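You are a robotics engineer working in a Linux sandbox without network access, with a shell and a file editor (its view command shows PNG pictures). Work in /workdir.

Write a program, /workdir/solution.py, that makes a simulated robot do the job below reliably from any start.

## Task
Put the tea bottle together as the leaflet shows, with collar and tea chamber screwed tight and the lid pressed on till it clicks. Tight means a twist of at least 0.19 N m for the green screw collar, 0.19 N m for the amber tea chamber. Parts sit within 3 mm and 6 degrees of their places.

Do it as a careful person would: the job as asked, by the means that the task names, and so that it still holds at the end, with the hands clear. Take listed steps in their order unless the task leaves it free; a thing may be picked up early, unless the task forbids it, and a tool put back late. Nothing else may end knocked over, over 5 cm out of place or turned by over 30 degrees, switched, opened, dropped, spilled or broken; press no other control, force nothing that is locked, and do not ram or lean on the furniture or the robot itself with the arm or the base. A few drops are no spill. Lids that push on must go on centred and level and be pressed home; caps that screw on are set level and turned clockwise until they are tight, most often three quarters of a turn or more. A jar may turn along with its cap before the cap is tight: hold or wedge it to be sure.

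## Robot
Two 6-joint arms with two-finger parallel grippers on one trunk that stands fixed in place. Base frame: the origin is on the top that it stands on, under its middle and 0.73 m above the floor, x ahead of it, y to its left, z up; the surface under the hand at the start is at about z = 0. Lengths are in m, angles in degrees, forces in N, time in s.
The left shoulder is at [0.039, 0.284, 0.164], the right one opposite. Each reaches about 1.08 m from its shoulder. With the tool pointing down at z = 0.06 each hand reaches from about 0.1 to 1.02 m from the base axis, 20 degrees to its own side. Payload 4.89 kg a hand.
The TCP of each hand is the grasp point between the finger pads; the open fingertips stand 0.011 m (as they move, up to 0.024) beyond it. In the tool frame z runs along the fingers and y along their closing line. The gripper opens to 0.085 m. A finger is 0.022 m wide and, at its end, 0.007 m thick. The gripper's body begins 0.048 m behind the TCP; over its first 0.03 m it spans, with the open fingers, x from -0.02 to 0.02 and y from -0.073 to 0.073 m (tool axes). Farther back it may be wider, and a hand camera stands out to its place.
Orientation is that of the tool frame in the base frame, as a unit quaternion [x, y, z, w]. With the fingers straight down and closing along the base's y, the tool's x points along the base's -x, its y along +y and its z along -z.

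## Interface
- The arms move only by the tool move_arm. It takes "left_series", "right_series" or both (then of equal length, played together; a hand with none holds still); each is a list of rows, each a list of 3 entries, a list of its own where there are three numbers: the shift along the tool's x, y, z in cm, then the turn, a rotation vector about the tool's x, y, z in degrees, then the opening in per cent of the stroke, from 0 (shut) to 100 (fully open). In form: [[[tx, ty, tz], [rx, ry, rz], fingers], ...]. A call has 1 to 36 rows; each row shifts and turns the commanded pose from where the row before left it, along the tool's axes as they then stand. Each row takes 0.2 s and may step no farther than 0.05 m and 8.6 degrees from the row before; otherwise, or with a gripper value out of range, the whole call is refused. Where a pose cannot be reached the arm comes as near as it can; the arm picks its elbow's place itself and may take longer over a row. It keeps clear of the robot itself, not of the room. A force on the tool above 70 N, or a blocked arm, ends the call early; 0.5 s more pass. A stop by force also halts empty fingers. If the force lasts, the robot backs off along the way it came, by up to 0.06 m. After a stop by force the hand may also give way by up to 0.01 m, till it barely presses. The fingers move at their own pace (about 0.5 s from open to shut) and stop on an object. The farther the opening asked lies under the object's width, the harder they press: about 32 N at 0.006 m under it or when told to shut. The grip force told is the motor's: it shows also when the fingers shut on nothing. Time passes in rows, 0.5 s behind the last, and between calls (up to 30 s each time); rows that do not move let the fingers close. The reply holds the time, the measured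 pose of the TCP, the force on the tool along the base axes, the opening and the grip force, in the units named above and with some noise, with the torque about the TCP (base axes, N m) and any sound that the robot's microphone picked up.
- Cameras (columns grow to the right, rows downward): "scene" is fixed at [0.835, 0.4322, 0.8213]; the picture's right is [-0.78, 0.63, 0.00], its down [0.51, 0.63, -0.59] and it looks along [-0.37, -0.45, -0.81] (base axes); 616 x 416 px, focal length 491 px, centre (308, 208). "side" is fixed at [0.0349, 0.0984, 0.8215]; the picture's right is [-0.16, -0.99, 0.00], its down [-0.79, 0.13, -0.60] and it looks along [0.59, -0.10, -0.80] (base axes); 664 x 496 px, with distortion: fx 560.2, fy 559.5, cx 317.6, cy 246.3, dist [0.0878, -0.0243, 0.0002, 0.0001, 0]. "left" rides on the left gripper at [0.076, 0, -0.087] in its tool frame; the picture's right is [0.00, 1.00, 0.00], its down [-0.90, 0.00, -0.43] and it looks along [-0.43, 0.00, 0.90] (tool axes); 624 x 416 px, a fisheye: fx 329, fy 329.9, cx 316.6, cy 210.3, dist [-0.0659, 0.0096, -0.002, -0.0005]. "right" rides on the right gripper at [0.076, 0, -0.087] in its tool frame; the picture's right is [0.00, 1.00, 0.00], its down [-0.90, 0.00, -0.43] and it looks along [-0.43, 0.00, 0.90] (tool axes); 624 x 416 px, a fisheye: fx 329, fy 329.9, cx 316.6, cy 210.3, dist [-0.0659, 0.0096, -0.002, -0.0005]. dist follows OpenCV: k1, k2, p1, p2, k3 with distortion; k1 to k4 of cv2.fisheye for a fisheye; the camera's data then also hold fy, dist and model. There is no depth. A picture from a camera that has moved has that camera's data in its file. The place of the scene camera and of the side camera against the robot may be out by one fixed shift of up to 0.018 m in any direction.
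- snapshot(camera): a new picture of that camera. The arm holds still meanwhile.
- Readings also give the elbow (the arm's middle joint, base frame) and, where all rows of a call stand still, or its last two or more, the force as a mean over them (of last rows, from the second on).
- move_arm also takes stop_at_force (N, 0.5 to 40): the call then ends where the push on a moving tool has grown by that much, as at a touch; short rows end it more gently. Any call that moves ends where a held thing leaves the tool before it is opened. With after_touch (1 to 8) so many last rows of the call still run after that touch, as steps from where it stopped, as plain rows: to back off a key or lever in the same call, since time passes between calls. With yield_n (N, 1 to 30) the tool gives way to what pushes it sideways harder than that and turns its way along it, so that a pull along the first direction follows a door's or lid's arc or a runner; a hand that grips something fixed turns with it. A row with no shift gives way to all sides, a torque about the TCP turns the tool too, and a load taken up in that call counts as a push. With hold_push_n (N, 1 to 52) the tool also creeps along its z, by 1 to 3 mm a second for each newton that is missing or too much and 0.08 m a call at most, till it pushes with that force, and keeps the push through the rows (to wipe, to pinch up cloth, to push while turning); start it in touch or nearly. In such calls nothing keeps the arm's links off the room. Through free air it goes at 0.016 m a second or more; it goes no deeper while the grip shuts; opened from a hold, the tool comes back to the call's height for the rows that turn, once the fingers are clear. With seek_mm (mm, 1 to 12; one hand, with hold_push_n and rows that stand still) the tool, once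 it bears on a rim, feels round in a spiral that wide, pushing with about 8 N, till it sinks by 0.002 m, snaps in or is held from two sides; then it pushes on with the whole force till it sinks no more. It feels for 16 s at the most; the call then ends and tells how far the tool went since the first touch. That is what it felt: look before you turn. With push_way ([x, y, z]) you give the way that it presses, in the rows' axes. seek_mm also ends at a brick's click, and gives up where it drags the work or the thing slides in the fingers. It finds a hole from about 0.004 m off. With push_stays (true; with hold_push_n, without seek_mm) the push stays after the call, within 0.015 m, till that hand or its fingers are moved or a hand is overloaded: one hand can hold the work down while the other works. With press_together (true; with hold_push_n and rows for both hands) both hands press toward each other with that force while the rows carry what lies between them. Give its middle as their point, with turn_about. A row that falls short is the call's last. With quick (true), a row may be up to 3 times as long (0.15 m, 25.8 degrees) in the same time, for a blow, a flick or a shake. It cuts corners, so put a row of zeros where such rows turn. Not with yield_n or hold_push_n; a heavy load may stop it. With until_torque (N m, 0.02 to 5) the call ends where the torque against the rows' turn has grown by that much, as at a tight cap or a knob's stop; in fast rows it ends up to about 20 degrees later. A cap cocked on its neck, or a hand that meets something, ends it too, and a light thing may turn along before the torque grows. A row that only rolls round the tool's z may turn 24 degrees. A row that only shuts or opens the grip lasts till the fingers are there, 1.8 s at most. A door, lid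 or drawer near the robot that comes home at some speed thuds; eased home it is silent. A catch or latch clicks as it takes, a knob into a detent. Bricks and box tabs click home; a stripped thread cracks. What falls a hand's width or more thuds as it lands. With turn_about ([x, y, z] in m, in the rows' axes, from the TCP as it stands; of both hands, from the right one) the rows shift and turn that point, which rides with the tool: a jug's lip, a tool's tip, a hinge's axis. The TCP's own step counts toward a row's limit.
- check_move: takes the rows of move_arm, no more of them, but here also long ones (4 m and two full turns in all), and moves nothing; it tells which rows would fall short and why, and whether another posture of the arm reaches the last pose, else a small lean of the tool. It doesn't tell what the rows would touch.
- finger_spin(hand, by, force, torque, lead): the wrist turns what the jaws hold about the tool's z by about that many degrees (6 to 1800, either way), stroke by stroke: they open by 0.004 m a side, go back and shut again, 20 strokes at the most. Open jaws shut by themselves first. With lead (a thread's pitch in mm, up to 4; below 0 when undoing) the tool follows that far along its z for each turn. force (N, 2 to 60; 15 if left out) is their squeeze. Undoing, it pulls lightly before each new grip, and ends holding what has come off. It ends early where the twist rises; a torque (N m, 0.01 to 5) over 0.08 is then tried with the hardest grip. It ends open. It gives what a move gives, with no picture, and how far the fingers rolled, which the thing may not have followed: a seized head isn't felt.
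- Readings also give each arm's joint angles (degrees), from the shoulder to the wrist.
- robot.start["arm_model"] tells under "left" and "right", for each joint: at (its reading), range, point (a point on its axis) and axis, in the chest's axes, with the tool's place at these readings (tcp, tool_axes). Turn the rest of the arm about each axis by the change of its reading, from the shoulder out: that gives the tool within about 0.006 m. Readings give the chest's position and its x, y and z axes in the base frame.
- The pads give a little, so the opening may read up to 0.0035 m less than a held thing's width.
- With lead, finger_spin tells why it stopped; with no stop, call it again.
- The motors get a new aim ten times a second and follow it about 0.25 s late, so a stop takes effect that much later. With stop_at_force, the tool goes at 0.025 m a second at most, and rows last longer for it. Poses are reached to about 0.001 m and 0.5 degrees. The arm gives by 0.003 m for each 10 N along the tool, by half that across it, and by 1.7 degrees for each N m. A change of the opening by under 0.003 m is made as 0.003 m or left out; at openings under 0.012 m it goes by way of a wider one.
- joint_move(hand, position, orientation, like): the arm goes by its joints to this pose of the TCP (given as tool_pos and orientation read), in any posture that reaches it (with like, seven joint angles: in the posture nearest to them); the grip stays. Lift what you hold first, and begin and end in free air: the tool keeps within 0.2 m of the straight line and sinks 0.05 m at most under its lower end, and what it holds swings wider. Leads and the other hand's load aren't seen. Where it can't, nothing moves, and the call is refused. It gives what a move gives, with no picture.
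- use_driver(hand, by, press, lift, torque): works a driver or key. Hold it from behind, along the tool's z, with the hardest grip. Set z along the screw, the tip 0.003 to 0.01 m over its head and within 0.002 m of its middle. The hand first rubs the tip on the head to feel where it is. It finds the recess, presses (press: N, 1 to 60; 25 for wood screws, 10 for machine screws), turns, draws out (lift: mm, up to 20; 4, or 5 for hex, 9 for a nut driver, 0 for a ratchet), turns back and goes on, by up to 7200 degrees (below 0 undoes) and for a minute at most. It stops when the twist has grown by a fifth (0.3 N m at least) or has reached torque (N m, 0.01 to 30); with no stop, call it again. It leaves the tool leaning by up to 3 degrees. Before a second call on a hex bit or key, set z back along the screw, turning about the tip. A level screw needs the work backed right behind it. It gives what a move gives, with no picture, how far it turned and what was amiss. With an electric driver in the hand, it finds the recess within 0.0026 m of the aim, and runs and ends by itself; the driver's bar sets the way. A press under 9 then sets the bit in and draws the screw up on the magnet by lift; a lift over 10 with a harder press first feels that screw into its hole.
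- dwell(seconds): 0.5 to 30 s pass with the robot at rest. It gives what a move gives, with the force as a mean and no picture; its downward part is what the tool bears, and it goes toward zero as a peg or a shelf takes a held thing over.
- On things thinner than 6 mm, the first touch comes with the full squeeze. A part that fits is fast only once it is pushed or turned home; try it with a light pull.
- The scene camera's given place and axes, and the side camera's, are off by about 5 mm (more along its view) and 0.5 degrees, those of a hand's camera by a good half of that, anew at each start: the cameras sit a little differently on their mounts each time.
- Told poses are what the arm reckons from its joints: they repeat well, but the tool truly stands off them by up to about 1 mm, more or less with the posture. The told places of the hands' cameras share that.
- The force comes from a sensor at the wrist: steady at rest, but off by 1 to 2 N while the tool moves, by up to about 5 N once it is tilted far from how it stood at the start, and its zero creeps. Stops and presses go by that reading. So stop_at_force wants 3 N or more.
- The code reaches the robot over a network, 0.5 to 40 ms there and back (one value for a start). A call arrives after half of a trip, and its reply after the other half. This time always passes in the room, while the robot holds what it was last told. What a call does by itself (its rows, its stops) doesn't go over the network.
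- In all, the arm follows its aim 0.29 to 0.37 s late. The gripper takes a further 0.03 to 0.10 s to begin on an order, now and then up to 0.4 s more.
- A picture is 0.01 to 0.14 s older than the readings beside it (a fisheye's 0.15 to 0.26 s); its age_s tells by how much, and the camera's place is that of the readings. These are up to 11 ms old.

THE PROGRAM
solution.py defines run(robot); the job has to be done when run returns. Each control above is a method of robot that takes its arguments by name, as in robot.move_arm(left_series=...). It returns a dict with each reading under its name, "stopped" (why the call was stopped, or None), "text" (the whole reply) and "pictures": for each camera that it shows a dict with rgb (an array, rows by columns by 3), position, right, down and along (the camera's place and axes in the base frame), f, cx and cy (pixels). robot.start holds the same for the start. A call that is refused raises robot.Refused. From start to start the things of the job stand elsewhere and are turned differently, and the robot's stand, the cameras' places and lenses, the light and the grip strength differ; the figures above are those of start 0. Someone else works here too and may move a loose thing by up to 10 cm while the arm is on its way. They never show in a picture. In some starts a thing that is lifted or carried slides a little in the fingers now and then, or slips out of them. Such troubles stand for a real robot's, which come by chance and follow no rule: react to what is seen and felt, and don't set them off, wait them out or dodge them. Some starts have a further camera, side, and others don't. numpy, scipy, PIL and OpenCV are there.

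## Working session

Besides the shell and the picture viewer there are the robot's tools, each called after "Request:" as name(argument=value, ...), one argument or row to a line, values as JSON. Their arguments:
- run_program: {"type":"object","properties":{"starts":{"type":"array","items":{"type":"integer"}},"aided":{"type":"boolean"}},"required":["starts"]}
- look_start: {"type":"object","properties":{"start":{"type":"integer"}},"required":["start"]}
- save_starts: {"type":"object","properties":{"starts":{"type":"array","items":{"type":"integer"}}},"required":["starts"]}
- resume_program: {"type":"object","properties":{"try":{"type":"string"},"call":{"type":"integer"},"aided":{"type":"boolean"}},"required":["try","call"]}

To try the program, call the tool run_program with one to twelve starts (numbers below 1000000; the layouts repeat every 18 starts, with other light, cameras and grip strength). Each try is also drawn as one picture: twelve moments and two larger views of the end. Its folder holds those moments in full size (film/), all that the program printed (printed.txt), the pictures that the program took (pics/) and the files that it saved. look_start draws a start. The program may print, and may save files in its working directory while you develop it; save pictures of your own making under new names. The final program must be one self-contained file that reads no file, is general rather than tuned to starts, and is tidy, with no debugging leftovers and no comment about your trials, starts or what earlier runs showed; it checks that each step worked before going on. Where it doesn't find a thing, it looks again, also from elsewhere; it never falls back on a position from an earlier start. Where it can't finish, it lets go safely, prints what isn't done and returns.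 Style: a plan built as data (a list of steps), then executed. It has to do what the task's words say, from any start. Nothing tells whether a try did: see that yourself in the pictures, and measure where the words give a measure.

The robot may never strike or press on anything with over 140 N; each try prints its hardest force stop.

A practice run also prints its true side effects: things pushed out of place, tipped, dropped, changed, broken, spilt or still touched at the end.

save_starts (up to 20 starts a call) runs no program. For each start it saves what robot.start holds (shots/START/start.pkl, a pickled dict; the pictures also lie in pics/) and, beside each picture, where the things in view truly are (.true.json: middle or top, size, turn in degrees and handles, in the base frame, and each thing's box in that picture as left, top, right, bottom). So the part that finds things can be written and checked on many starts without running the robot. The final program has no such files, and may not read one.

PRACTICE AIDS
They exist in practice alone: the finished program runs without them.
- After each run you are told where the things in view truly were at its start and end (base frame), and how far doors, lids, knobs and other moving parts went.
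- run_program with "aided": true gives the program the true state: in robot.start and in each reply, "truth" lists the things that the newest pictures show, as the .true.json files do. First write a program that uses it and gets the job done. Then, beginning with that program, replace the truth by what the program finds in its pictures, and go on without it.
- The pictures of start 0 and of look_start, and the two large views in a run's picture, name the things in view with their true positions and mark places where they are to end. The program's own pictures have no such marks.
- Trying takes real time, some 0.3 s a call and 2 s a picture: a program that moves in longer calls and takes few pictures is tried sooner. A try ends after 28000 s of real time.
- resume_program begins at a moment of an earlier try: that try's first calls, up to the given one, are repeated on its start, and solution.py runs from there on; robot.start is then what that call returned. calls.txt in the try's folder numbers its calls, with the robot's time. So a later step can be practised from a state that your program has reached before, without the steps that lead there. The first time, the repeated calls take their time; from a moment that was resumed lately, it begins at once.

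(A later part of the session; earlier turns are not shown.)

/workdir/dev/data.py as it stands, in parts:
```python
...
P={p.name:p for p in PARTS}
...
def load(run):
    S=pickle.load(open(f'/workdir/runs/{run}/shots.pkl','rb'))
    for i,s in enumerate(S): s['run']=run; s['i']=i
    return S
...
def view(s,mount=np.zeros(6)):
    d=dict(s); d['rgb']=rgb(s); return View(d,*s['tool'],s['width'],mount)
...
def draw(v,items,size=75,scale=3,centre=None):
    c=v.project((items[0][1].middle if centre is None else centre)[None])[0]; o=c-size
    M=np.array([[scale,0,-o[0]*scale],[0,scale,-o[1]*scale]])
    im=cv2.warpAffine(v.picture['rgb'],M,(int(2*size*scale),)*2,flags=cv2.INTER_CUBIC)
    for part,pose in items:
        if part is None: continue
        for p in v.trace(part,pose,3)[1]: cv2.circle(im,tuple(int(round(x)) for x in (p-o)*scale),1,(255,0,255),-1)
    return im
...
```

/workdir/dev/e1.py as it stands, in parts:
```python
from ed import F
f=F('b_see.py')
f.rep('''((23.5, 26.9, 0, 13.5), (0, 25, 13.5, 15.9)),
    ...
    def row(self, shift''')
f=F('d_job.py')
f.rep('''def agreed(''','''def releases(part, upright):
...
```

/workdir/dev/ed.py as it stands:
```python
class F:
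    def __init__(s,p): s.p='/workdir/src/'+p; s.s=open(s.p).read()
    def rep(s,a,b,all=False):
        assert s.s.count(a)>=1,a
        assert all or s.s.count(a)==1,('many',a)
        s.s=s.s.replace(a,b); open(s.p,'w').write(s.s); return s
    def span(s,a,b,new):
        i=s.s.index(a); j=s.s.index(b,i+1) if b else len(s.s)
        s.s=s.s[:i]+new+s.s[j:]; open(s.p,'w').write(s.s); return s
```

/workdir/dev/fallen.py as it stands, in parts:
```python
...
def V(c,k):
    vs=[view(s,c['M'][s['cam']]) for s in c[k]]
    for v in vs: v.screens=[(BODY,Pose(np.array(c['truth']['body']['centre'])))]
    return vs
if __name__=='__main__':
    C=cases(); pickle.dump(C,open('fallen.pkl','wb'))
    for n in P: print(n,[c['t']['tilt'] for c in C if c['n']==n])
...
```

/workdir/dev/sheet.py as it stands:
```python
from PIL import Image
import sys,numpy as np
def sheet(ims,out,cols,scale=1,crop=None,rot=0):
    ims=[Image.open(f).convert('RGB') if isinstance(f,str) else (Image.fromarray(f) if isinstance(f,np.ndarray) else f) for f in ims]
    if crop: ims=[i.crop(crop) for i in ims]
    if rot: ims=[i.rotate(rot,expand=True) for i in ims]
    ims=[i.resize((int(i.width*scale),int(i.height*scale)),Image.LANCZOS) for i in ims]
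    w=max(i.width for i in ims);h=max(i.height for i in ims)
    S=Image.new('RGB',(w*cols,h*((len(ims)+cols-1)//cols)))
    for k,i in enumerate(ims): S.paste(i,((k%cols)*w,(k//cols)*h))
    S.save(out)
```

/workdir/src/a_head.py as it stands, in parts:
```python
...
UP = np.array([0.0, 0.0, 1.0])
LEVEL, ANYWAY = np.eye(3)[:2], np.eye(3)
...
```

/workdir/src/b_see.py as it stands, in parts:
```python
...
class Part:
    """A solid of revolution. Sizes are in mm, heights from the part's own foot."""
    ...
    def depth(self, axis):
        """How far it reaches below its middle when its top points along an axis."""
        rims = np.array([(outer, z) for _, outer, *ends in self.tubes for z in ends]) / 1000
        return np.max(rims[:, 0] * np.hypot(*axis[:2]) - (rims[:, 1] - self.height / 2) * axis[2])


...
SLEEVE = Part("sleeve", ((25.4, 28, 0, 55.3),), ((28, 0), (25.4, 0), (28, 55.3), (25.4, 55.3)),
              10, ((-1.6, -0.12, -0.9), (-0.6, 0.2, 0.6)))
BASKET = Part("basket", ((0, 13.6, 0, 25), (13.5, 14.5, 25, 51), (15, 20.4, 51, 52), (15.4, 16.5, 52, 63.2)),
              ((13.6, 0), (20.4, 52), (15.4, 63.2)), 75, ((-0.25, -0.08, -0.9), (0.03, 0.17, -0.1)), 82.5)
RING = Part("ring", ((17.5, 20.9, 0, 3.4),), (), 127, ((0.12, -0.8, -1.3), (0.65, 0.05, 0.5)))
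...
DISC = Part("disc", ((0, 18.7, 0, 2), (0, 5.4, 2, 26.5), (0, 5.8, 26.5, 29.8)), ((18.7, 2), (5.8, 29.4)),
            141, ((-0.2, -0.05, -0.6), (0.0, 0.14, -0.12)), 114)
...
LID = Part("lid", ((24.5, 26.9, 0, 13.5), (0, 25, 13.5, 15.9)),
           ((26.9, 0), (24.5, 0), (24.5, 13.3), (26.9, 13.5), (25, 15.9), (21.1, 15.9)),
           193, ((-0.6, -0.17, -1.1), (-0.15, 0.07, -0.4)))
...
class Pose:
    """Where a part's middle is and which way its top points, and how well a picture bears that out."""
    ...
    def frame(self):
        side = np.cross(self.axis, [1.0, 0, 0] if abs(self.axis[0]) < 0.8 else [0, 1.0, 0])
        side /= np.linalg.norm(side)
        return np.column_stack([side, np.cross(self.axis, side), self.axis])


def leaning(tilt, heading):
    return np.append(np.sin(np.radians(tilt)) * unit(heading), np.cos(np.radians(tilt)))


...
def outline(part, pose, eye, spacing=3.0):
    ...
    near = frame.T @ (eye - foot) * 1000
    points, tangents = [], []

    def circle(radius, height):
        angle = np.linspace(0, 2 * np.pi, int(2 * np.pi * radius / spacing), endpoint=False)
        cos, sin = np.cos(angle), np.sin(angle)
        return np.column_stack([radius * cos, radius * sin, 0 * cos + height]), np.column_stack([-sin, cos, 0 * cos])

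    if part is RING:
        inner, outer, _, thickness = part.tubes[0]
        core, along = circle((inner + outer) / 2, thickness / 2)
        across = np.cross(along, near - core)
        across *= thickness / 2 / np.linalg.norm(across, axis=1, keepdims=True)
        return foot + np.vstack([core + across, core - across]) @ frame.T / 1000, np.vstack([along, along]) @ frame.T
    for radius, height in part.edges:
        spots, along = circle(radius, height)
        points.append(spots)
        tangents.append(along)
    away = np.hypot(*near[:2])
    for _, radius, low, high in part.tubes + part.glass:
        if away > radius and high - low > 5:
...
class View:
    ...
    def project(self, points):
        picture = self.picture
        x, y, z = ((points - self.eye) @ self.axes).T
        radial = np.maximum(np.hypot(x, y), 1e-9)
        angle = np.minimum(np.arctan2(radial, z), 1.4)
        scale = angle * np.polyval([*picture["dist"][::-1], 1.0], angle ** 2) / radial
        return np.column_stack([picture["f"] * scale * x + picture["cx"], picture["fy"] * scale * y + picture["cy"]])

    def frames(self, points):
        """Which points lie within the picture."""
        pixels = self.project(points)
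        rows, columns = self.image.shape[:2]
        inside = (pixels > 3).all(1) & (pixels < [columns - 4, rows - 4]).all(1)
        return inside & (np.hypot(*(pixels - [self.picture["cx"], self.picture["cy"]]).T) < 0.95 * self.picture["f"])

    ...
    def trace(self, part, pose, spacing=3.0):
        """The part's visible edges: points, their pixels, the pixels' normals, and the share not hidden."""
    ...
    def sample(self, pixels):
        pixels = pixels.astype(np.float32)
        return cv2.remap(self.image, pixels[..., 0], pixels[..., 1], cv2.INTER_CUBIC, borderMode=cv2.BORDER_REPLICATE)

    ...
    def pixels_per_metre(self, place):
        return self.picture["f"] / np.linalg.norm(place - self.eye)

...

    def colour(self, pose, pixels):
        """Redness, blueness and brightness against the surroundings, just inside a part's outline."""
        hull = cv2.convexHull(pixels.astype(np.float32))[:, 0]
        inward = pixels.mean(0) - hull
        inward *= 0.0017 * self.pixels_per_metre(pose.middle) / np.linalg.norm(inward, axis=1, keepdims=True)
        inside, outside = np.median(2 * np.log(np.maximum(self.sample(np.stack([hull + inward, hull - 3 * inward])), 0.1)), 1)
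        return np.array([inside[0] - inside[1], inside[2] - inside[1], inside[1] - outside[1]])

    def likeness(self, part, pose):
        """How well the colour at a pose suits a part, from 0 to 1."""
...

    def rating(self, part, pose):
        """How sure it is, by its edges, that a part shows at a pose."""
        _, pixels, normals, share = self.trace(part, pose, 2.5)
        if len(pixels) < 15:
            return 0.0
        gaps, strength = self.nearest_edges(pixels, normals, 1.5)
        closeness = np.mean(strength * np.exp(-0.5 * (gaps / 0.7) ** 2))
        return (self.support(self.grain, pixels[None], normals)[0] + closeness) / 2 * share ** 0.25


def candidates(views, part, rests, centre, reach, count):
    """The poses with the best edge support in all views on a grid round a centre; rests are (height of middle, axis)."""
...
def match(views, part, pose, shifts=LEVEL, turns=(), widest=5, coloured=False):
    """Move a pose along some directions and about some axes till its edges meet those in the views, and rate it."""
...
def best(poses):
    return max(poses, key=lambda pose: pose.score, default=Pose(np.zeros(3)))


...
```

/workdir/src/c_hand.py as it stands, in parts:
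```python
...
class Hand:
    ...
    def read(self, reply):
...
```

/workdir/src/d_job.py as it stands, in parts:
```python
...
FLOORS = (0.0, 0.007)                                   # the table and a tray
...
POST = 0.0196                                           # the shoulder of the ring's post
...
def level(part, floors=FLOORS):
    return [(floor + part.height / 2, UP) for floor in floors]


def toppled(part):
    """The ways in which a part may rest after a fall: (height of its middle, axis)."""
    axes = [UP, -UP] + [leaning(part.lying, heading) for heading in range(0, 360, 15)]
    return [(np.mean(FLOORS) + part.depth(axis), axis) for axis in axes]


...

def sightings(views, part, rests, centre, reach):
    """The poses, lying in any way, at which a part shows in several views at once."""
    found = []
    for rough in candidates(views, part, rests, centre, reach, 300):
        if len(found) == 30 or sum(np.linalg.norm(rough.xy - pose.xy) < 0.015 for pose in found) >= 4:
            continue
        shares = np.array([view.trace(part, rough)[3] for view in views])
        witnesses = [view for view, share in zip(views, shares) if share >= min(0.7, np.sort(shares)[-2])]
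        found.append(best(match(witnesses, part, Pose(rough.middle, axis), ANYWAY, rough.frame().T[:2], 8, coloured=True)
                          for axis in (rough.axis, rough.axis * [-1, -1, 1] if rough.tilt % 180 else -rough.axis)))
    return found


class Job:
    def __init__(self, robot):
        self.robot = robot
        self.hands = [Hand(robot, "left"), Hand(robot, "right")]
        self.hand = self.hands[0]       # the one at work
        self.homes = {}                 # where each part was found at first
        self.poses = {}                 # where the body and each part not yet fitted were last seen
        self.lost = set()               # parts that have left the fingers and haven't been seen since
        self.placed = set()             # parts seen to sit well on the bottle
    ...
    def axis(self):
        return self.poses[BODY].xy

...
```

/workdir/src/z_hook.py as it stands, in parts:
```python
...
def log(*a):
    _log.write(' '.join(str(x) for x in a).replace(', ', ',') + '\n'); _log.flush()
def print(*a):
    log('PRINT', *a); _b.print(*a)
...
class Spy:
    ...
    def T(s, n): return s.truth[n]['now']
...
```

View /workdir/v/a.png

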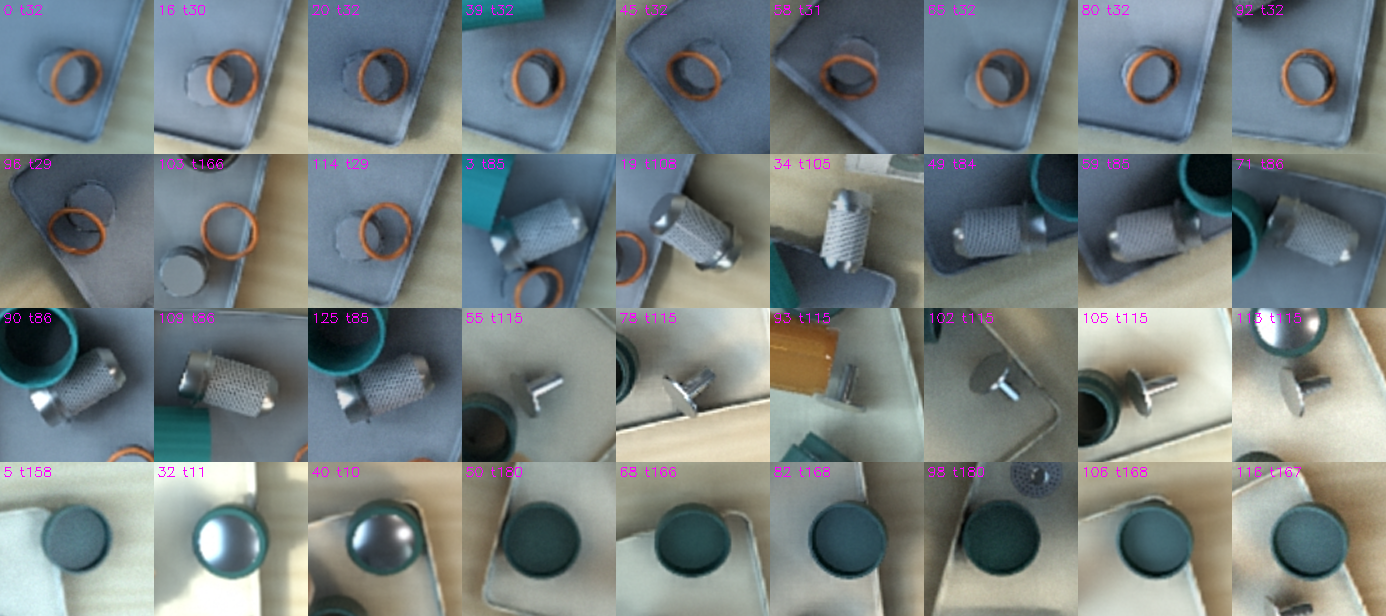

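View /workdir/v/b.png

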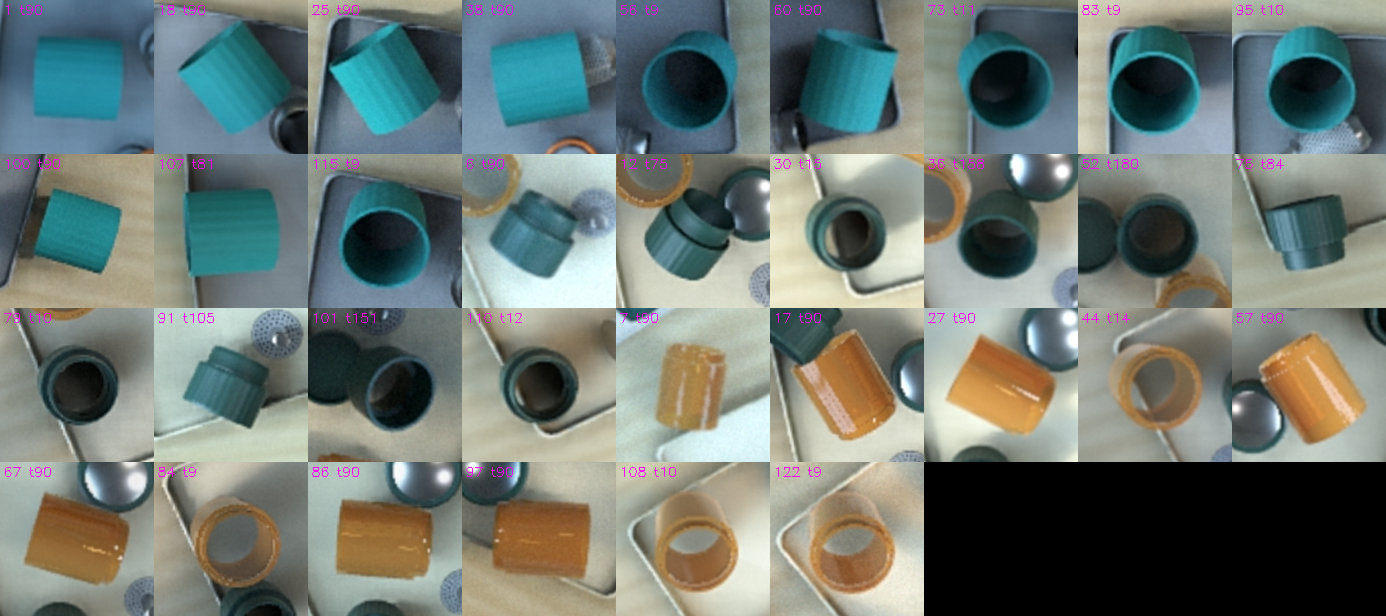

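```bash
cd /workdir/dev; cat > gt.py <<'E'
from fallen import *
from multiprocessing import Pool
C=pickle.load(open('fallen.pkl','rb'))
import data
B2=replace(BASKET,tubes=((0,13,0,6),(0,16.8,6,51),(15,20.4,51,52),(15.4,16.6,52,63.2)),edges=((12.5,0),(20.4,52),(15.4,63.2)))
def f(c):
    part=P[c['n']] if c['n']!='basket' else B2
    vs=V(c,'mid')+V(c,'near'); t=c['t']['tilt']
    vs=[v for v in vs if v.frames(c['c'][None])[0]]
    ps=sorted((Pose(c['c'],leaning(t,h),np.mean([v.rating(part,Pose(c['c'],leaning(t,h))) for v in vs])) for h in range(0,360,6 if t%180 else 360)),key=lambda p:-p.score)
    p=best(match(vs,part,q,ANYWAY,q.frame().T[:2],3) for q in ps[:4])
    return p.middle,p.axis,p.score
if __name__=='__main__':
    R=Pool(2).map(f,C)
    for c,r in zip(C,R): c['gt']=r
    pickle.dump(C,open('fallen.pkl','wb'))
    for n in P:
        print(n,' '.join('%d:t%d/%.0f e%.1f s%.2f |'%(c['i'],c['t']['tilt'],Pose(*c['gt']).tilt,1000*np.linalg.norm(c['gt'][0]-c['c']),c['gt'][2]) for c in C if c['n']==n and c['t']['tilt']>4))
E
time python3 gt.py
```

```text
body 
sleeve 1:t90/90 e0.6 s0.55 | 18:t90/90 e1.6 s0.57 | 25:t90/90 e0.4 s0.63 | 38:t90/90 e1.5 s0.56 | 56:t9/9 e1.1 s0.57 | 60:t90/91 e1.4 s0.56 | 73:t11/11 e1.4 s0.57 | 83:t9/9 e1.2 s0.62 | 95:t10/10 e1.8 s0.62 | 100:t90/90 e1.6 s0.67 | 107:t81/81 e1.9 s0.60 | 115:t9/8 e0.5 s0.60 |
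basket 3:t85/86 e1.4 s0.48 | 19:t108/108 e1.4 s0.43 | 34:t105/107 e1.1 s0.46 | 49:t84/85 e1.2 s0.47 | 59:t85/85 e2.0 s0.43 | 71:t86/85 e1.4 s0.42 | 90:t86/86 e1.0 s0.48 | 109:t86/83 e1.2 s0.40 | 125:t85/85 e0.8 s0.47 |
ring 0:t32/31 e1.4 s0.65 | 16:t30/30 e1.3 s0.68 | 20:t32/32 e1.4 s0.64 | 39:t32/31 e1.0 s0.66 | 45:t32/32 e1.0 s0.62 | 58:t31/29 e1.6 s0.56 | 65:t32/31 e1.7 s0.64 | 80:t32/31 e1.1 s0.63 | 92:t32/32 e1.0 s0.66 | 96:t29/29 e1.0 s0.66 | 103:t166/164 e1.5 s0.63 | 114:t29/29 e0.5 s0.67 |
collar 6:t90/90 e1.7 s0.48 | 12:t75/75 e0.6 s0.54 | 30:t15/15 e1.0 s0.58 | 36:t158/159 e1.5 s0.49 | 52:t180/179 e0.9 s0.45 | 75:t84/84 e0.6 s0.56 | 79:t10/10 e1.1 s0.60 | 91:t105/105 e1.3 s0.48 | 101:t151/151 e1.3 s0.50 | 110:t12/12 e1.2 s0.59 |
disc 55:t115/111 e1.0 s0.39 | 78:t115/112 e2.2 s0.43 | 93:t115/113 e0.5 s0.35 | 102:t115/114 e1.1 s0.32 | 105:t115/115 e1.0 s0.37 | 113:t115/113 e1.0 s0.41 |
chamber 7:t90/89 e2.1 s0.40 | 17:t90/90 e1.4 s0.47 | 27:t90/89 e1.2 s0.48 | 44:t14/14 e2.4 s0.45 | 57:t90/90 e0.9 s0.45 | 67:t90/90 e0.7 s0.49 | 84:t9/9 e1.6 s0.52 | 86:t90/90 e1.8 s0.47 | 97:t90/90 e1.4 s0.45 | 108:t10/9 e1.9 s0.48 | 122:t9/9 e2.1 s0.49 |
lid 5:t158/162 e1.6 s0.50 | 32:t11/10 e1.9 s0.58 | 40:t10/10 e2.3 s0.54 | 50:t180/179 e1.3 s0.54 | 68:t166/167 e1.2 s0.56 | 82:t168/168 e0.8 s0.59 | 98:t180/179 e1.4 s0.52 | 106:t168/169 e1.6 s0.56 | 116:t167/168 e1.0 s0.55 |
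real	0m31.923s
user	0m55.972s
sys	0m2.992s
```

```bash
cd /workdir/dev; cat > t1.py <<'E'
from fallen import *
C=pickle.load(open('fallen.pkl','rb'))
ims=[]
for n in ('disc','basket','collar','chamber'):
    L=[]
    for c in C:
        if c['n']!=n or not 70<c['t']['tilt']<120: continue
        p=Pose(*c['gt'])
        for v in V(c,'near'):
            d=p.middle-v.eye; d/=np.linalg.norm(d); L.append((abs(d@p.axis),c['i'],v,p))
    for _,i,v,p in sorted(L,key=lambda e:e[0])[:4 if n in('disc','basket') else 2]:
        side=np.cross(p.axis,p.middle-v.eye); side/=np.linalg.norm(side)
        r,z=np.meshgrid(np.arange(-30,30,.2),np.arange(70,-8,-.2))
        pts=p.middle+(z.ravel()[:,None]-P[n].height*500)*p.axis/1000+r.ravel()[:,None]*side/1000
        px=v.project(pts).reshape(*r.shape,2).astype(np.float32)
        im=cv2.remap(v.picture['rgb'],px[...,0],px[...,1],cv2.INTER_CUBIC)
        for a in range(-25,26,5):
            for b in range(0,66,5): cv2.circle(im,(int((a+30)*5),int((70-b)*5)),1,(255,0,0) if a%10==0 and b%10==0 else (255,255,0),-1)
        ims.append(im)
sheet(ims,'../v/a.png',4)
E
python3 t1.py
```

```text
(no output)
```

View /workdir/v/a.png

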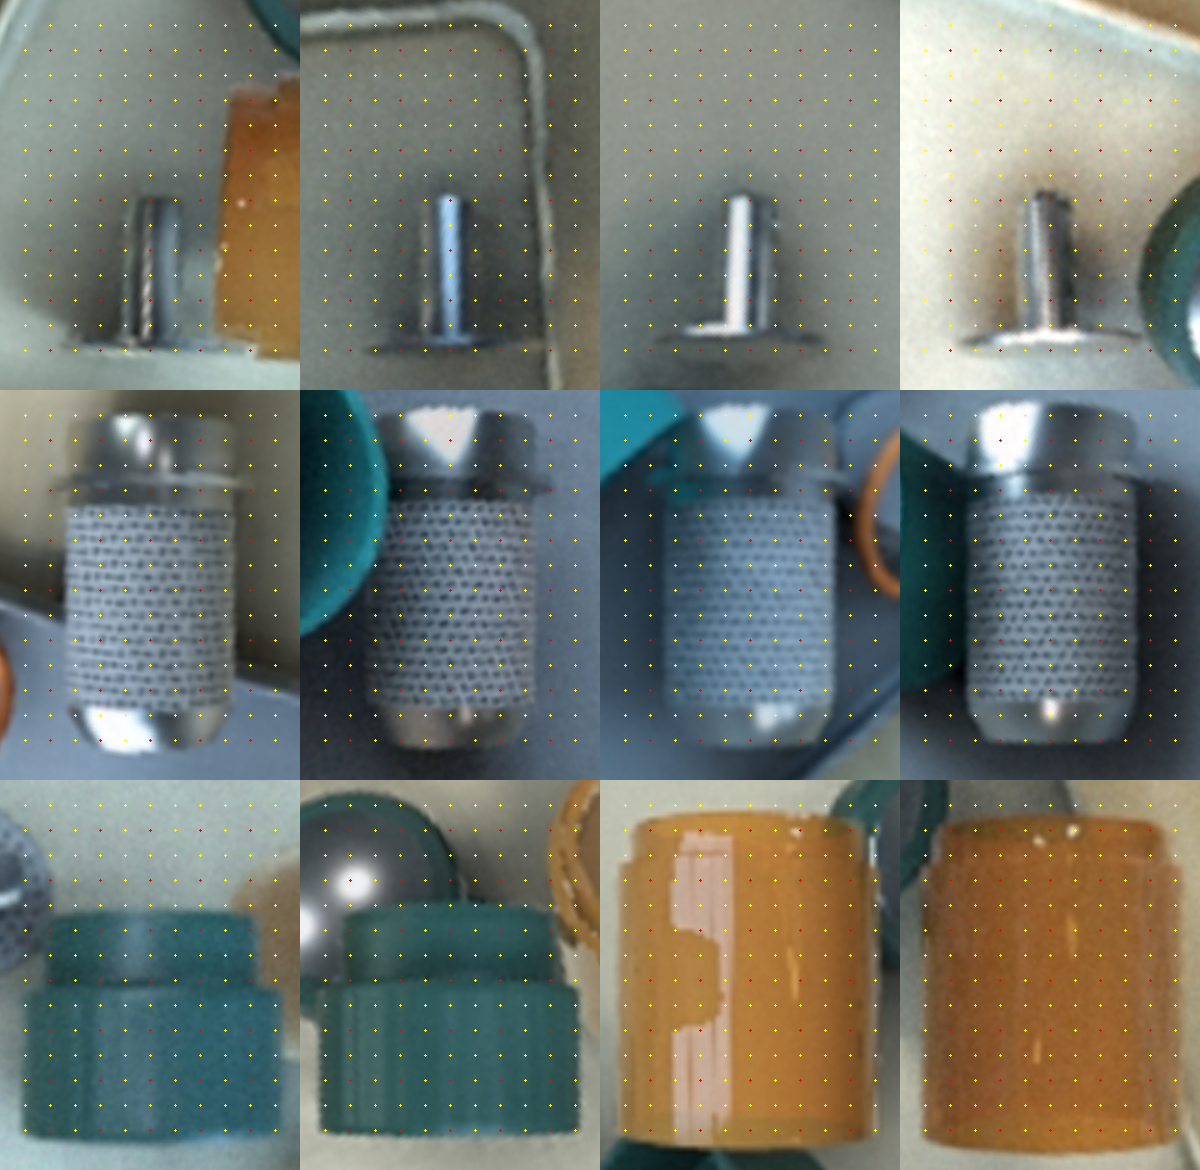

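```bash
cd /workdir/dev; cp -r ../src ../src_ctx5; python3 - <<'E'
from ed import F
f=F('b_see.py')
f.rep('''BASKET = Part("basket", ((0, 13.6, 0, 25), (13.5, 14.5, 25, 51), (15, 20.4, 51, 52), (15.4, 16.5, 52, 63.2)),
              ((13.6, 0), (20.4, 52), (15.4, 63.2)), 75, ((-0.25, -0.08, -0.9), (0.03, 0.17, -0.1)), 82.5)''',
'''BASKET = Part("basket", ((0, 13, 0, 4), (15, 16.8, 6, 51), (15, 20.4, 51, 52), (15.4, 16.6, 52, 63.2)),
              ((13, 0), (16.8, 7), (20.4, 52), (15.4, 63.2)), 75, ((-0.25, -0.08, -0.9), (0.03, 0.17, -0.1)), 85)''')
f=F('d_job.py')
f.rep('''    axes = [UP, -UP] + [leaning(part.lying, heading) for heading in range(0, 360, 15)]
    return''','''    if part is RING:
        return level(part, (*FLOORS, POST)) + [(POST, leaning(30, heading)) for heading in range(0, 360, 30)]
    axes = [UP, -UP] + [leaning(part.lying, heading) for heading in range(0, 360, 15)]
    axes += [leaning(tilt, heading) for tilt in (30, 150) for heading in range(0, 360, 60)]
    return''')
E
cat > ev.py <<'E'
from fallen import *
from multiprocessing import Pool
import time
C=pickle.load(open('fallen.pkl','rb'))
def err(c,p):
    g=Pose(*c['gt']); d=p.axis@g.axis
    if c['n'] in('ring','sleeve'): d=abs(d)
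    return 1000*np.linalg.norm(p.middle-g.middle),np.degrees(np.arccos(np.clip(d,-1,1)))
def f(c):
    part=P[c['n']]; vs=V(c,'far'); t0=time.time()
    centre=np.mean([v.tool_pos[:2] for v in vs],0)
    oth=[np.array(t['centre'][:2]) for n,t in c['truth'].items() if n in P and n!=c['n']]
    ps=[p for p in sightings(vs,part,toppled(part),centre,0.16) if all(np.linalg.norm(p.xy-o)>0.02 for o in oth)]
    return [(p.middle,p.axis,p.score) for p in ps],time.time()-t0
def report(CC,R,verbose=True):
    for n in P:
        o=[];ok=0;N=0;tr=[];fa=[]
        for c,(ps,t) in zip(CC,R):
            if c['n']!=n: continue
            ps=[Pose(*p) for p in ps]; N+=1
            good=[p for p in ps if err(c,p)[0]<4 and err(c,p)[1]<10]; near=[p for p in ps if err(c,p)[0]<15 and not any(p is g for g in good)]; far=[p for p in ps if err(c,p)[0]>=15]
            g,nr,fr=best(good),best(near),best(far); ok+=g.score>max(nr.score,fr.score); tr.append(g.score); fa.append(fr.score)
            if g.score<max(nr.score,fr.score)+0.04: o.append('%d(t%d) %.2f near %.2f(%.0f) far %.2f(z%.0f t%.0f)'%(c['i'],c['t']['tilt'],g.score,nr.score,err(c,nr)[1],fr.score,1000*(fr.middle[2]-P[n].depth(fr.axis)),fr.tilt))
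        if N: print(n,ok,'/',N,'true',np.percentile(tr,[0,15,50]),'false',np.percentile(fa,[50,85,100]),'\n    '+'\n    '.join(o))
if __name__=='__main__':
    CC=[c for c in C if (len(sys.argv)<2 or c['n'] in sys.argv[1:]) and (c['t']['tilt']>4 or c['i']%3==0)]
    R=Pool(2).map(f,CC); print('time',np.mean([r[1] for r in R])); report(CC,R); pickle.dump((CC,R),open('ev.pkl','wb'))
E
time python3 ev.py
```

```text
time 6.57575322804826
sleeve 15 / 15 true [0.49 0.57 0.59] false [0.16 0.32 0.37] 
    
basket 7 / 12 true [0.   0.14 0.31] false [0.28 0.31 0.34] 
    34(t105) 0.00 near 0.34(167) far 0.31(z4 t150)
    49(t84) 0.22 near 0.24(61) far 0.25(z2 t146)
    59(t85) 0.00 near 0.35(179) far 0.27(z5 t151)
    109(t86) 0.29 near 0.25(118) far 0.31(z8 t158)
    125(t85) 0.29 near 0.00(85) far 0.29(z8 t25)
ring 12 / 12 true [0.56 0.63 0.64] false [0.   0.02 0.07] 
    
collar 12 / 13 true [0.   0.43 0.52] false [0.15 0.24 0.33] 
    36(t158) 0.45 near 0.42(170) far 0.09(z-8 t107)
    91(t105) 0.00 near 0.27(101) far 0.14(z1 t39)
    101(t151) 0.37 near 0.35(177) far 0.23(z1 t155)
disc 4 / 11 true [0. 0. 0.] false [0.38 0.49 0.58] 
    21(t0) 0.00 near 0.00(1) far 0.40(z-15 t151)
    42(t0) 0.00 near 0.00(1) far 0.58(z-22 t171)
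    54(t0) 0.00 near 0.00(2) far 0.55(z-26 t163)
    78(t115) 0.00 near 0.00(112) far 0.42(z-19 t148)
    93(t115) 0.42 near 0.00(113) far 0.38(z4 t115)
    102(t115) 0.00 near 0.00(114) far 0.40(z-25 t147)
    105(t115) 0.00 near 0.00(115) far 0.29(z-6 t113)
    113(t115) 0.00 near 0.00(113) far 0.35(z1 t108)
chamber 13 / 14 true [0.   0.45 0.47] false [0.17 0.3  0.38] 
    44(t14) 0.00 near 0.31(13) far 0.28(z-2 t24)
lid 12 / 12 true [0.5  0.52 0.54] false [0.19 0.31 0.39] 
    5(t158) 0.50 near 0.48(174) far 0.21(z5 t90)
    50(t180) 0.53 near 0.50(166) far 0.31(z19 t162)
    68(t166) 0.54 near 0.52(171) far 0.25(z3 t11)
    106(t168) 0.55 near 0.53(178) far 0.06(z9 t90)
    116(t167) 0.55 near 0.54(178) far 0.08(z6 t92)
real	5m11.772s
user	9m39.748s
sys	0m1.430s
```

```bash
cd /workdir/dev; cat > t1.py <<'E'
from fallen import *
C=pickle.load(open('fallen.pkl','rb'))
def mid(v,p,part):
    g=np.stack(np.meshgrid(*[np.linspace(-.011,.011,7)]*2),-1).reshape(-1,2)
    pts=p.middle+p.axis*.006+g@p.frame().T[:2]
    c=2*np.log(np.maximum(v.sample(v.project(pts)[None])[0],.1))
    return np.median(c[:,0]-c[:,1]),np.median(c[:,2]-c[:,1]),np.median(c[:,1]),c[:,1].std()
for n in P:
  for lo,hi in ((0,25),(25,130),(130,181)):
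    L=[];K=[];Z=[]
    for c in C:
        if c['n']!=n or not lo<=c['t']['tilt']<hi: continue
        p=Pose(*c['gt'])
        for v in V(c,'far')+V(c,'mid'):
            _,px,_,sh=v.trace(P[n],p)
            if sh>.7:
                L.append(v.colour(p,px)); K.append(v.likeness(P[n],p))
                if n=='lid': Z.append(np.array(mid(v,p,LID))-[*L[-1][:2],0,0])
    if L: print(n,lo,len(L),*np.percentile(L,[2,50,98],axis=0).T,'like',np.percentile(K,[5,25]),P[n].colour if lo==0 else '')
    if Z: print('    mid',*np.percentile(Z,[0,10,50,90,100],axis=0).T)
E
python3 t1.py
```

```text
sleeve 0 60 [-1.   -0.87 -0.76] [0.03 0.09 0.15] [-0.08  0.09  0.55] like [1. 1.] ((-1.6, -0.12, -0.9), (-0.6, 0.2, 0.6))
sleeve 25 42 [-1.09 -0.9  -0.59] [-0.04  0.08  0.16] [-0.64 -0.02  0.4 ] like [1. 1.] 
basket 0 36 [-0.25 -0.12 -0.06] [-0.01  0.06  0.17] [-0.65 -0.25  0.19] like [0.05 1.  ] ((-0.25, -0.08, -0.9), (0.03, 0.17, -0.1))
basket 25 54 [-0.23 -0.15 -0.02] [-0.04  0.08  0.15] [-0.31  0.09  0.59] like [0.23 0.58] 
ring 25 66 [0.31 0.4  0.45] [-0.43 -0.3  -0.17] [-0.49 -0.27 -0.15] like [1. 1.] 
ring 130 6 [0.38 0.39 0.41] [-0.39 -0.36 -0.33] [-0.01  0.02  0.04] like [1. 1.] 
collar 0 90 [-0.5  -0.37 -0.19] [-0.08 -0.02  0.05] [-0.85 -0.66 -0.46] like [1. 1.] ((-0.55, -0.22, -1.3), (-0.1, 0.05, -0.33))
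collar 25 24 [-0.48 -0.39 -0.3 ] [-0.09 -0.    0.06] [-0.79 -0.62 -0.43] like [1. 1.] 
collar 130 18 [-0.45 -0.36 -0.26] [-0.03  0.01  0.09] [-0.67 -0.41 -0.21] like [0.83 0.98] 
disc 0 102 [-0.12 -0.07  0.  ] [-0.03  0.04  0.12] [-0.43 -0.25 -0.13] like [1. 1.] ((-0.2, -0.05, -0.6), (0.0, 0.14, -0.12))
disc 25 36 [-0.11 -0.05  0.03] [-0.14 -0.05  0.01] [-0.37 -0.22 -0.06] like [0.43 0.84] 
chamber 0 72 [0.11 0.21 0.3 ] [-0.53 -0.4  -0.33] [-0.38 -0.23 -0.01] like [1. 1.] ((0.08, -0.55, -0.6), (0.33, -0.18, 0.15))
chamber 25 42 [0.09 0.18 0.31] [-0.49 -0.4  -0.25] [-0.47 -0.29  0.07] like [1. 1.] 
lid 0 66 [-0.46 -0.39 -0.28] [-0.06 -0.01  0.07] [-0.68 -0.58 -0.31] like [0.92 1.  ] ((-0.6, -0.17, -1.1), (-0.15, 0.07, -0.4))
    mid [0.16 0.19 0.28 0.34 0.39] [0.01 0.04 0.07 0.11 0.14] [-1.17 -0.97 -0.83 -0.58 -0.09] [0.24 0.27 0.35 0.39 0.42]
lid 130 42 [-0.5  -0.37 -0.24] [-0.06  0.    0.08] [-0.72 -0.55 -0.35] like [0.99 1.  ] 
    mid [-0.29 -0.16 -0.08 -0.03 -0.01] [-0.01 -0.    0.04  0.07  0.1 ] [-1.55 -1.38 -1.08 -0.77 -0.58] [0.03 0.03 0.04 0.08 0.09]
```

```bash
cd /workdir/dev; python3 - <<'E'
from ed import F
f=F('b_see.py')
f.span('''    def colour(self, pose, pixels):''','''    def rating(self''','''    def tint(self, pixels):
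        """The median redness, blueness and brightness at some pixels."""
        red, green, blue = np.median(2 * np.log(np.maximum(self.sample(pixels[None])[0], 0.1)), 0)
        return np.array([red - green, blue - green, green])

    def likeness(self, part, pose):
        """How well the colour just inside a part's outline suits it, from 0 to 1."""
        pixels = self.trace(part, pose)[1]
        if not part.colour or len(pixels) < 12:
            return 1.0
        hull = cv2.convexHull(pixels.astype(np.float32))[:, 0]
        inward = pixels.mean(0) - hull
        inward *= 0.0017 * self.pixels_per_metre(pose.middle) / np.linalg.norm(inward, axis=1, keepdims=True)
        colour = self.tint(hull + inward) - self.tint(hull - 3 * inward) * [0, 0, 1]
        excess = (colour - np.clip(colour, *part.colour)) / ([0.08, 0.08, 0.15] if pose.tilt < 25 else [0.12, 0.15, 1.0])
        likeness = np.exp(-excess @ excess)
        facing = pose.axis @ (self.eye - pose.middle) / np.linalg.norm(self.eye - pose.middle)
        if part is LID and abs(facing) > 0.7:       # its top is steel, its inside green
            steel = self.tint(hull + 8 * inward)[0] > colour[0] + 0.08
            likeness *= 1.0 if steel == (facing > 0) else 0.7
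        return likeness

''')
f=F('d_job.py')
f.span('''    axes = [UP, -UP] + [leaning(part.lying''','''    return [(np.mean''','''    tilts = (0, 30) if part in (SLEEVE, DISC) else (0, 180) if part is BASKET else (0, 30, 150, 180)
    axes = [leaning(tilt, heading) for tilt in tilts for heading in range(0, 360, 60 if tilt % 180 else 360)]
    axes += [leaning(part.lying, heading) for heading in range(0, 180 if part is SLEEVE else 360, 15)]
''')
f.span('''def sightings(''','''class Job''','''def sightings(views, part, rests, centre, reach, others):
    """The poses at which a part, resting in any way beside or on the others, shows in several views at once."""
    def possible(pose):
        bottom = pose.middle[2] - part.depth(pose.axis)
        return -0.004 < bottom < 0.025 and all(np.linalg.norm(pose.xy - other.xy) > 0.025 for other in others)

    found, tried = [], []
    for rough in filter(possible, candidates(views, part, rests, centre, reach, 1000)):
        if len(tried) == 40 or sum(np.linalg.norm(rough.xy - xy) < 0.015 for xy in tried) >= 4:
            continue
        tried.append(rough.xy)
        shares = np.array([view.trace(part, rough)[3] for view in views])
        witnesses = [view for view, share in zip(views, shares) if share >= min(0.7, np.sort(shares)[-2])]
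        found.append(match(witnesses, part, rough, ANYWAY, rough.frame().T[:2], 8, coloured=True))
    found = sorted(filter(possible, found), key=lambda pose: -pose.score)
    for pose in found[:3]:
        for step in (-0.006, 0.0, 0.006):
            turned = Pose(pose.middle + step * pose.axis, -pose.axis)
            found.append(match(views, part, turned, ANYWAY, pose.frame().T[:2], 8, coloured=True))
    return list(filter(possible, found))


''')
import re
s=open('ev.py').read()
s=s.replace("""    oth=[np.array(t['centre'][:2]) for n,t in c['truth'].items() if n in P and n!=c['n']]
    ps=[p for p in sightings(vs,part,toppled(part),centre,0.16) if all(np.linalg.norm(p.xy-o)>0.02 for o in oth)]""","""    oth=[Pose(np.array(t['centre'])) for n,t in c['truth'].items() if n in P and n!=c['n']]
    ps=sightings(vs,part,toppled(part),centre,0.16,oth)""")
open('ev.py','w').write(s)
E
time python3 ev.py disc basket lid
```

```text
time 5.443040050779071
basket 10 / 12 true [0.   0.32 0.38] false [0.25 0.27 0.28] 
    34(t105) 0.00 near 0.34(167) far 0.25(z-0 t75)
    59(t85) 0.29 near 0.35(179) far 0.25(z4 t82)
disc 8 / 11 true [0.   0.   0.43] false [0.32 0.37 0.39] 
    21(t0) 0.37 near 0.21(148) far 0.34(z-3 t103)
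    78(t115) 0.38 near 0.00(112) far 0.35(z1 t115)
    93(t115) 0.43 near 0.16(167) far 0.39(z12 t107)
    102(t115) 0.00 near 0.39(10) far 0.23(z6 t99)
    105(t115) 0.00 near 0.00(115) far 0.32(z-3 t117)
    113(t115) 0.00 near 0.44(2) far 0.38(z-2 t103)
lid 11 / 12 true [0.   0.52 0.54] false [0.23 0.29 0.32] 
    5(t158) 0.00 near 0.45(31) far 0.24(z5 t90)
real	1m49.223s
user	3m12.038s
sys	0m0.518s
```

```bash
cd /workdir/dev; cat > sh.py <<'E'
from ev import *
CC,R=pickle.load(open('ev.pkl','rb')); ims=[]
for c,(ps,_) in zip(CC,R):
    if str(c['i']) not in sys.argv[1:]: continue
    part=P[c['n']]; ps=[Pose(*p) for p in ps]; vs=V(c,'far'); g=Pose(*c['gt'])
    nr=best(p for p in ps if err(c,p)[0]<15); fr=best(p for p in ps if err(c,p)[0]>=15)
    print(c['i'],'gt far score %.2f'%match(vs,part,g,ANYWAY,g.frame().T[:2],3,True).score,[round(v.rating(part,g),2) for v in vs],'near',err(c,nr),nr.score)
    for p in (nr if nr.score else g,fr):
        for v in vs:
            im=cv2.resize(draw(v,[(part,p)],int(45*v.pixels_per_metre(p.middle)/1000),4),(200,200),interpolation=cv2.INTER_AREA); cv2.putText(im,'%d %.2f'%(c['i'],v.rating(part,p)),(3,14),0,.45,(255,0,255)); ims.append(im)
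sheet(ims,'../v/a.png',6)
E
python3 sh.py 34 59 21 93 105 113 5
```

```text
5 gt far score 0.50 [np.float64(0.48), np.float64(0.46), np.float64(0.47)] near (np.float64(1.9179477193836287), np.float64(30.972243876696435)) 0.44880067502276155
21 gt far score 0.38 [np.float64(0.39), np.float64(0.36), np.float64(0.35)] near (np.float64(2.3613608967032578), np.float64(0.8473897053427006)) 0.3733485814182467
34 gt far score 0.41 [np.float64(0.34), np.float64(0.37), np.float64(0.45)] near (np.float64(7.784526176691274), np.float64(166.62050505492994)) 0.33865953153860867
59 gt far score 0.28 [np.float64(0.34), np.float64(0.41), np.float64(0.39)] near (np.float64(9.956886680428008), np.float64(179.14757797462573)) 0.3456570174708147
93 gt far score 0.43 [np.float64(0.34), np.float64(0.3), np.float64(0.48)] near (np.float64(3.071575929075864), np.float64(0.8351749471767681)) 0.4255213297339462
105 gt far score 0.36 [np.float64(0.29), np.float64(0.46), np.float64(0.31)] near (np.float64(525.4226973263292), np.float64(114.94355653851336)) 0.0
113 gt far score 0.41 [np.float64(0.39), np.float64(0.51), np.float64(0.4)] near (np.float64(4.50607814342242), np.float64(1.7969145472837078)) 0.44256785865524845
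```

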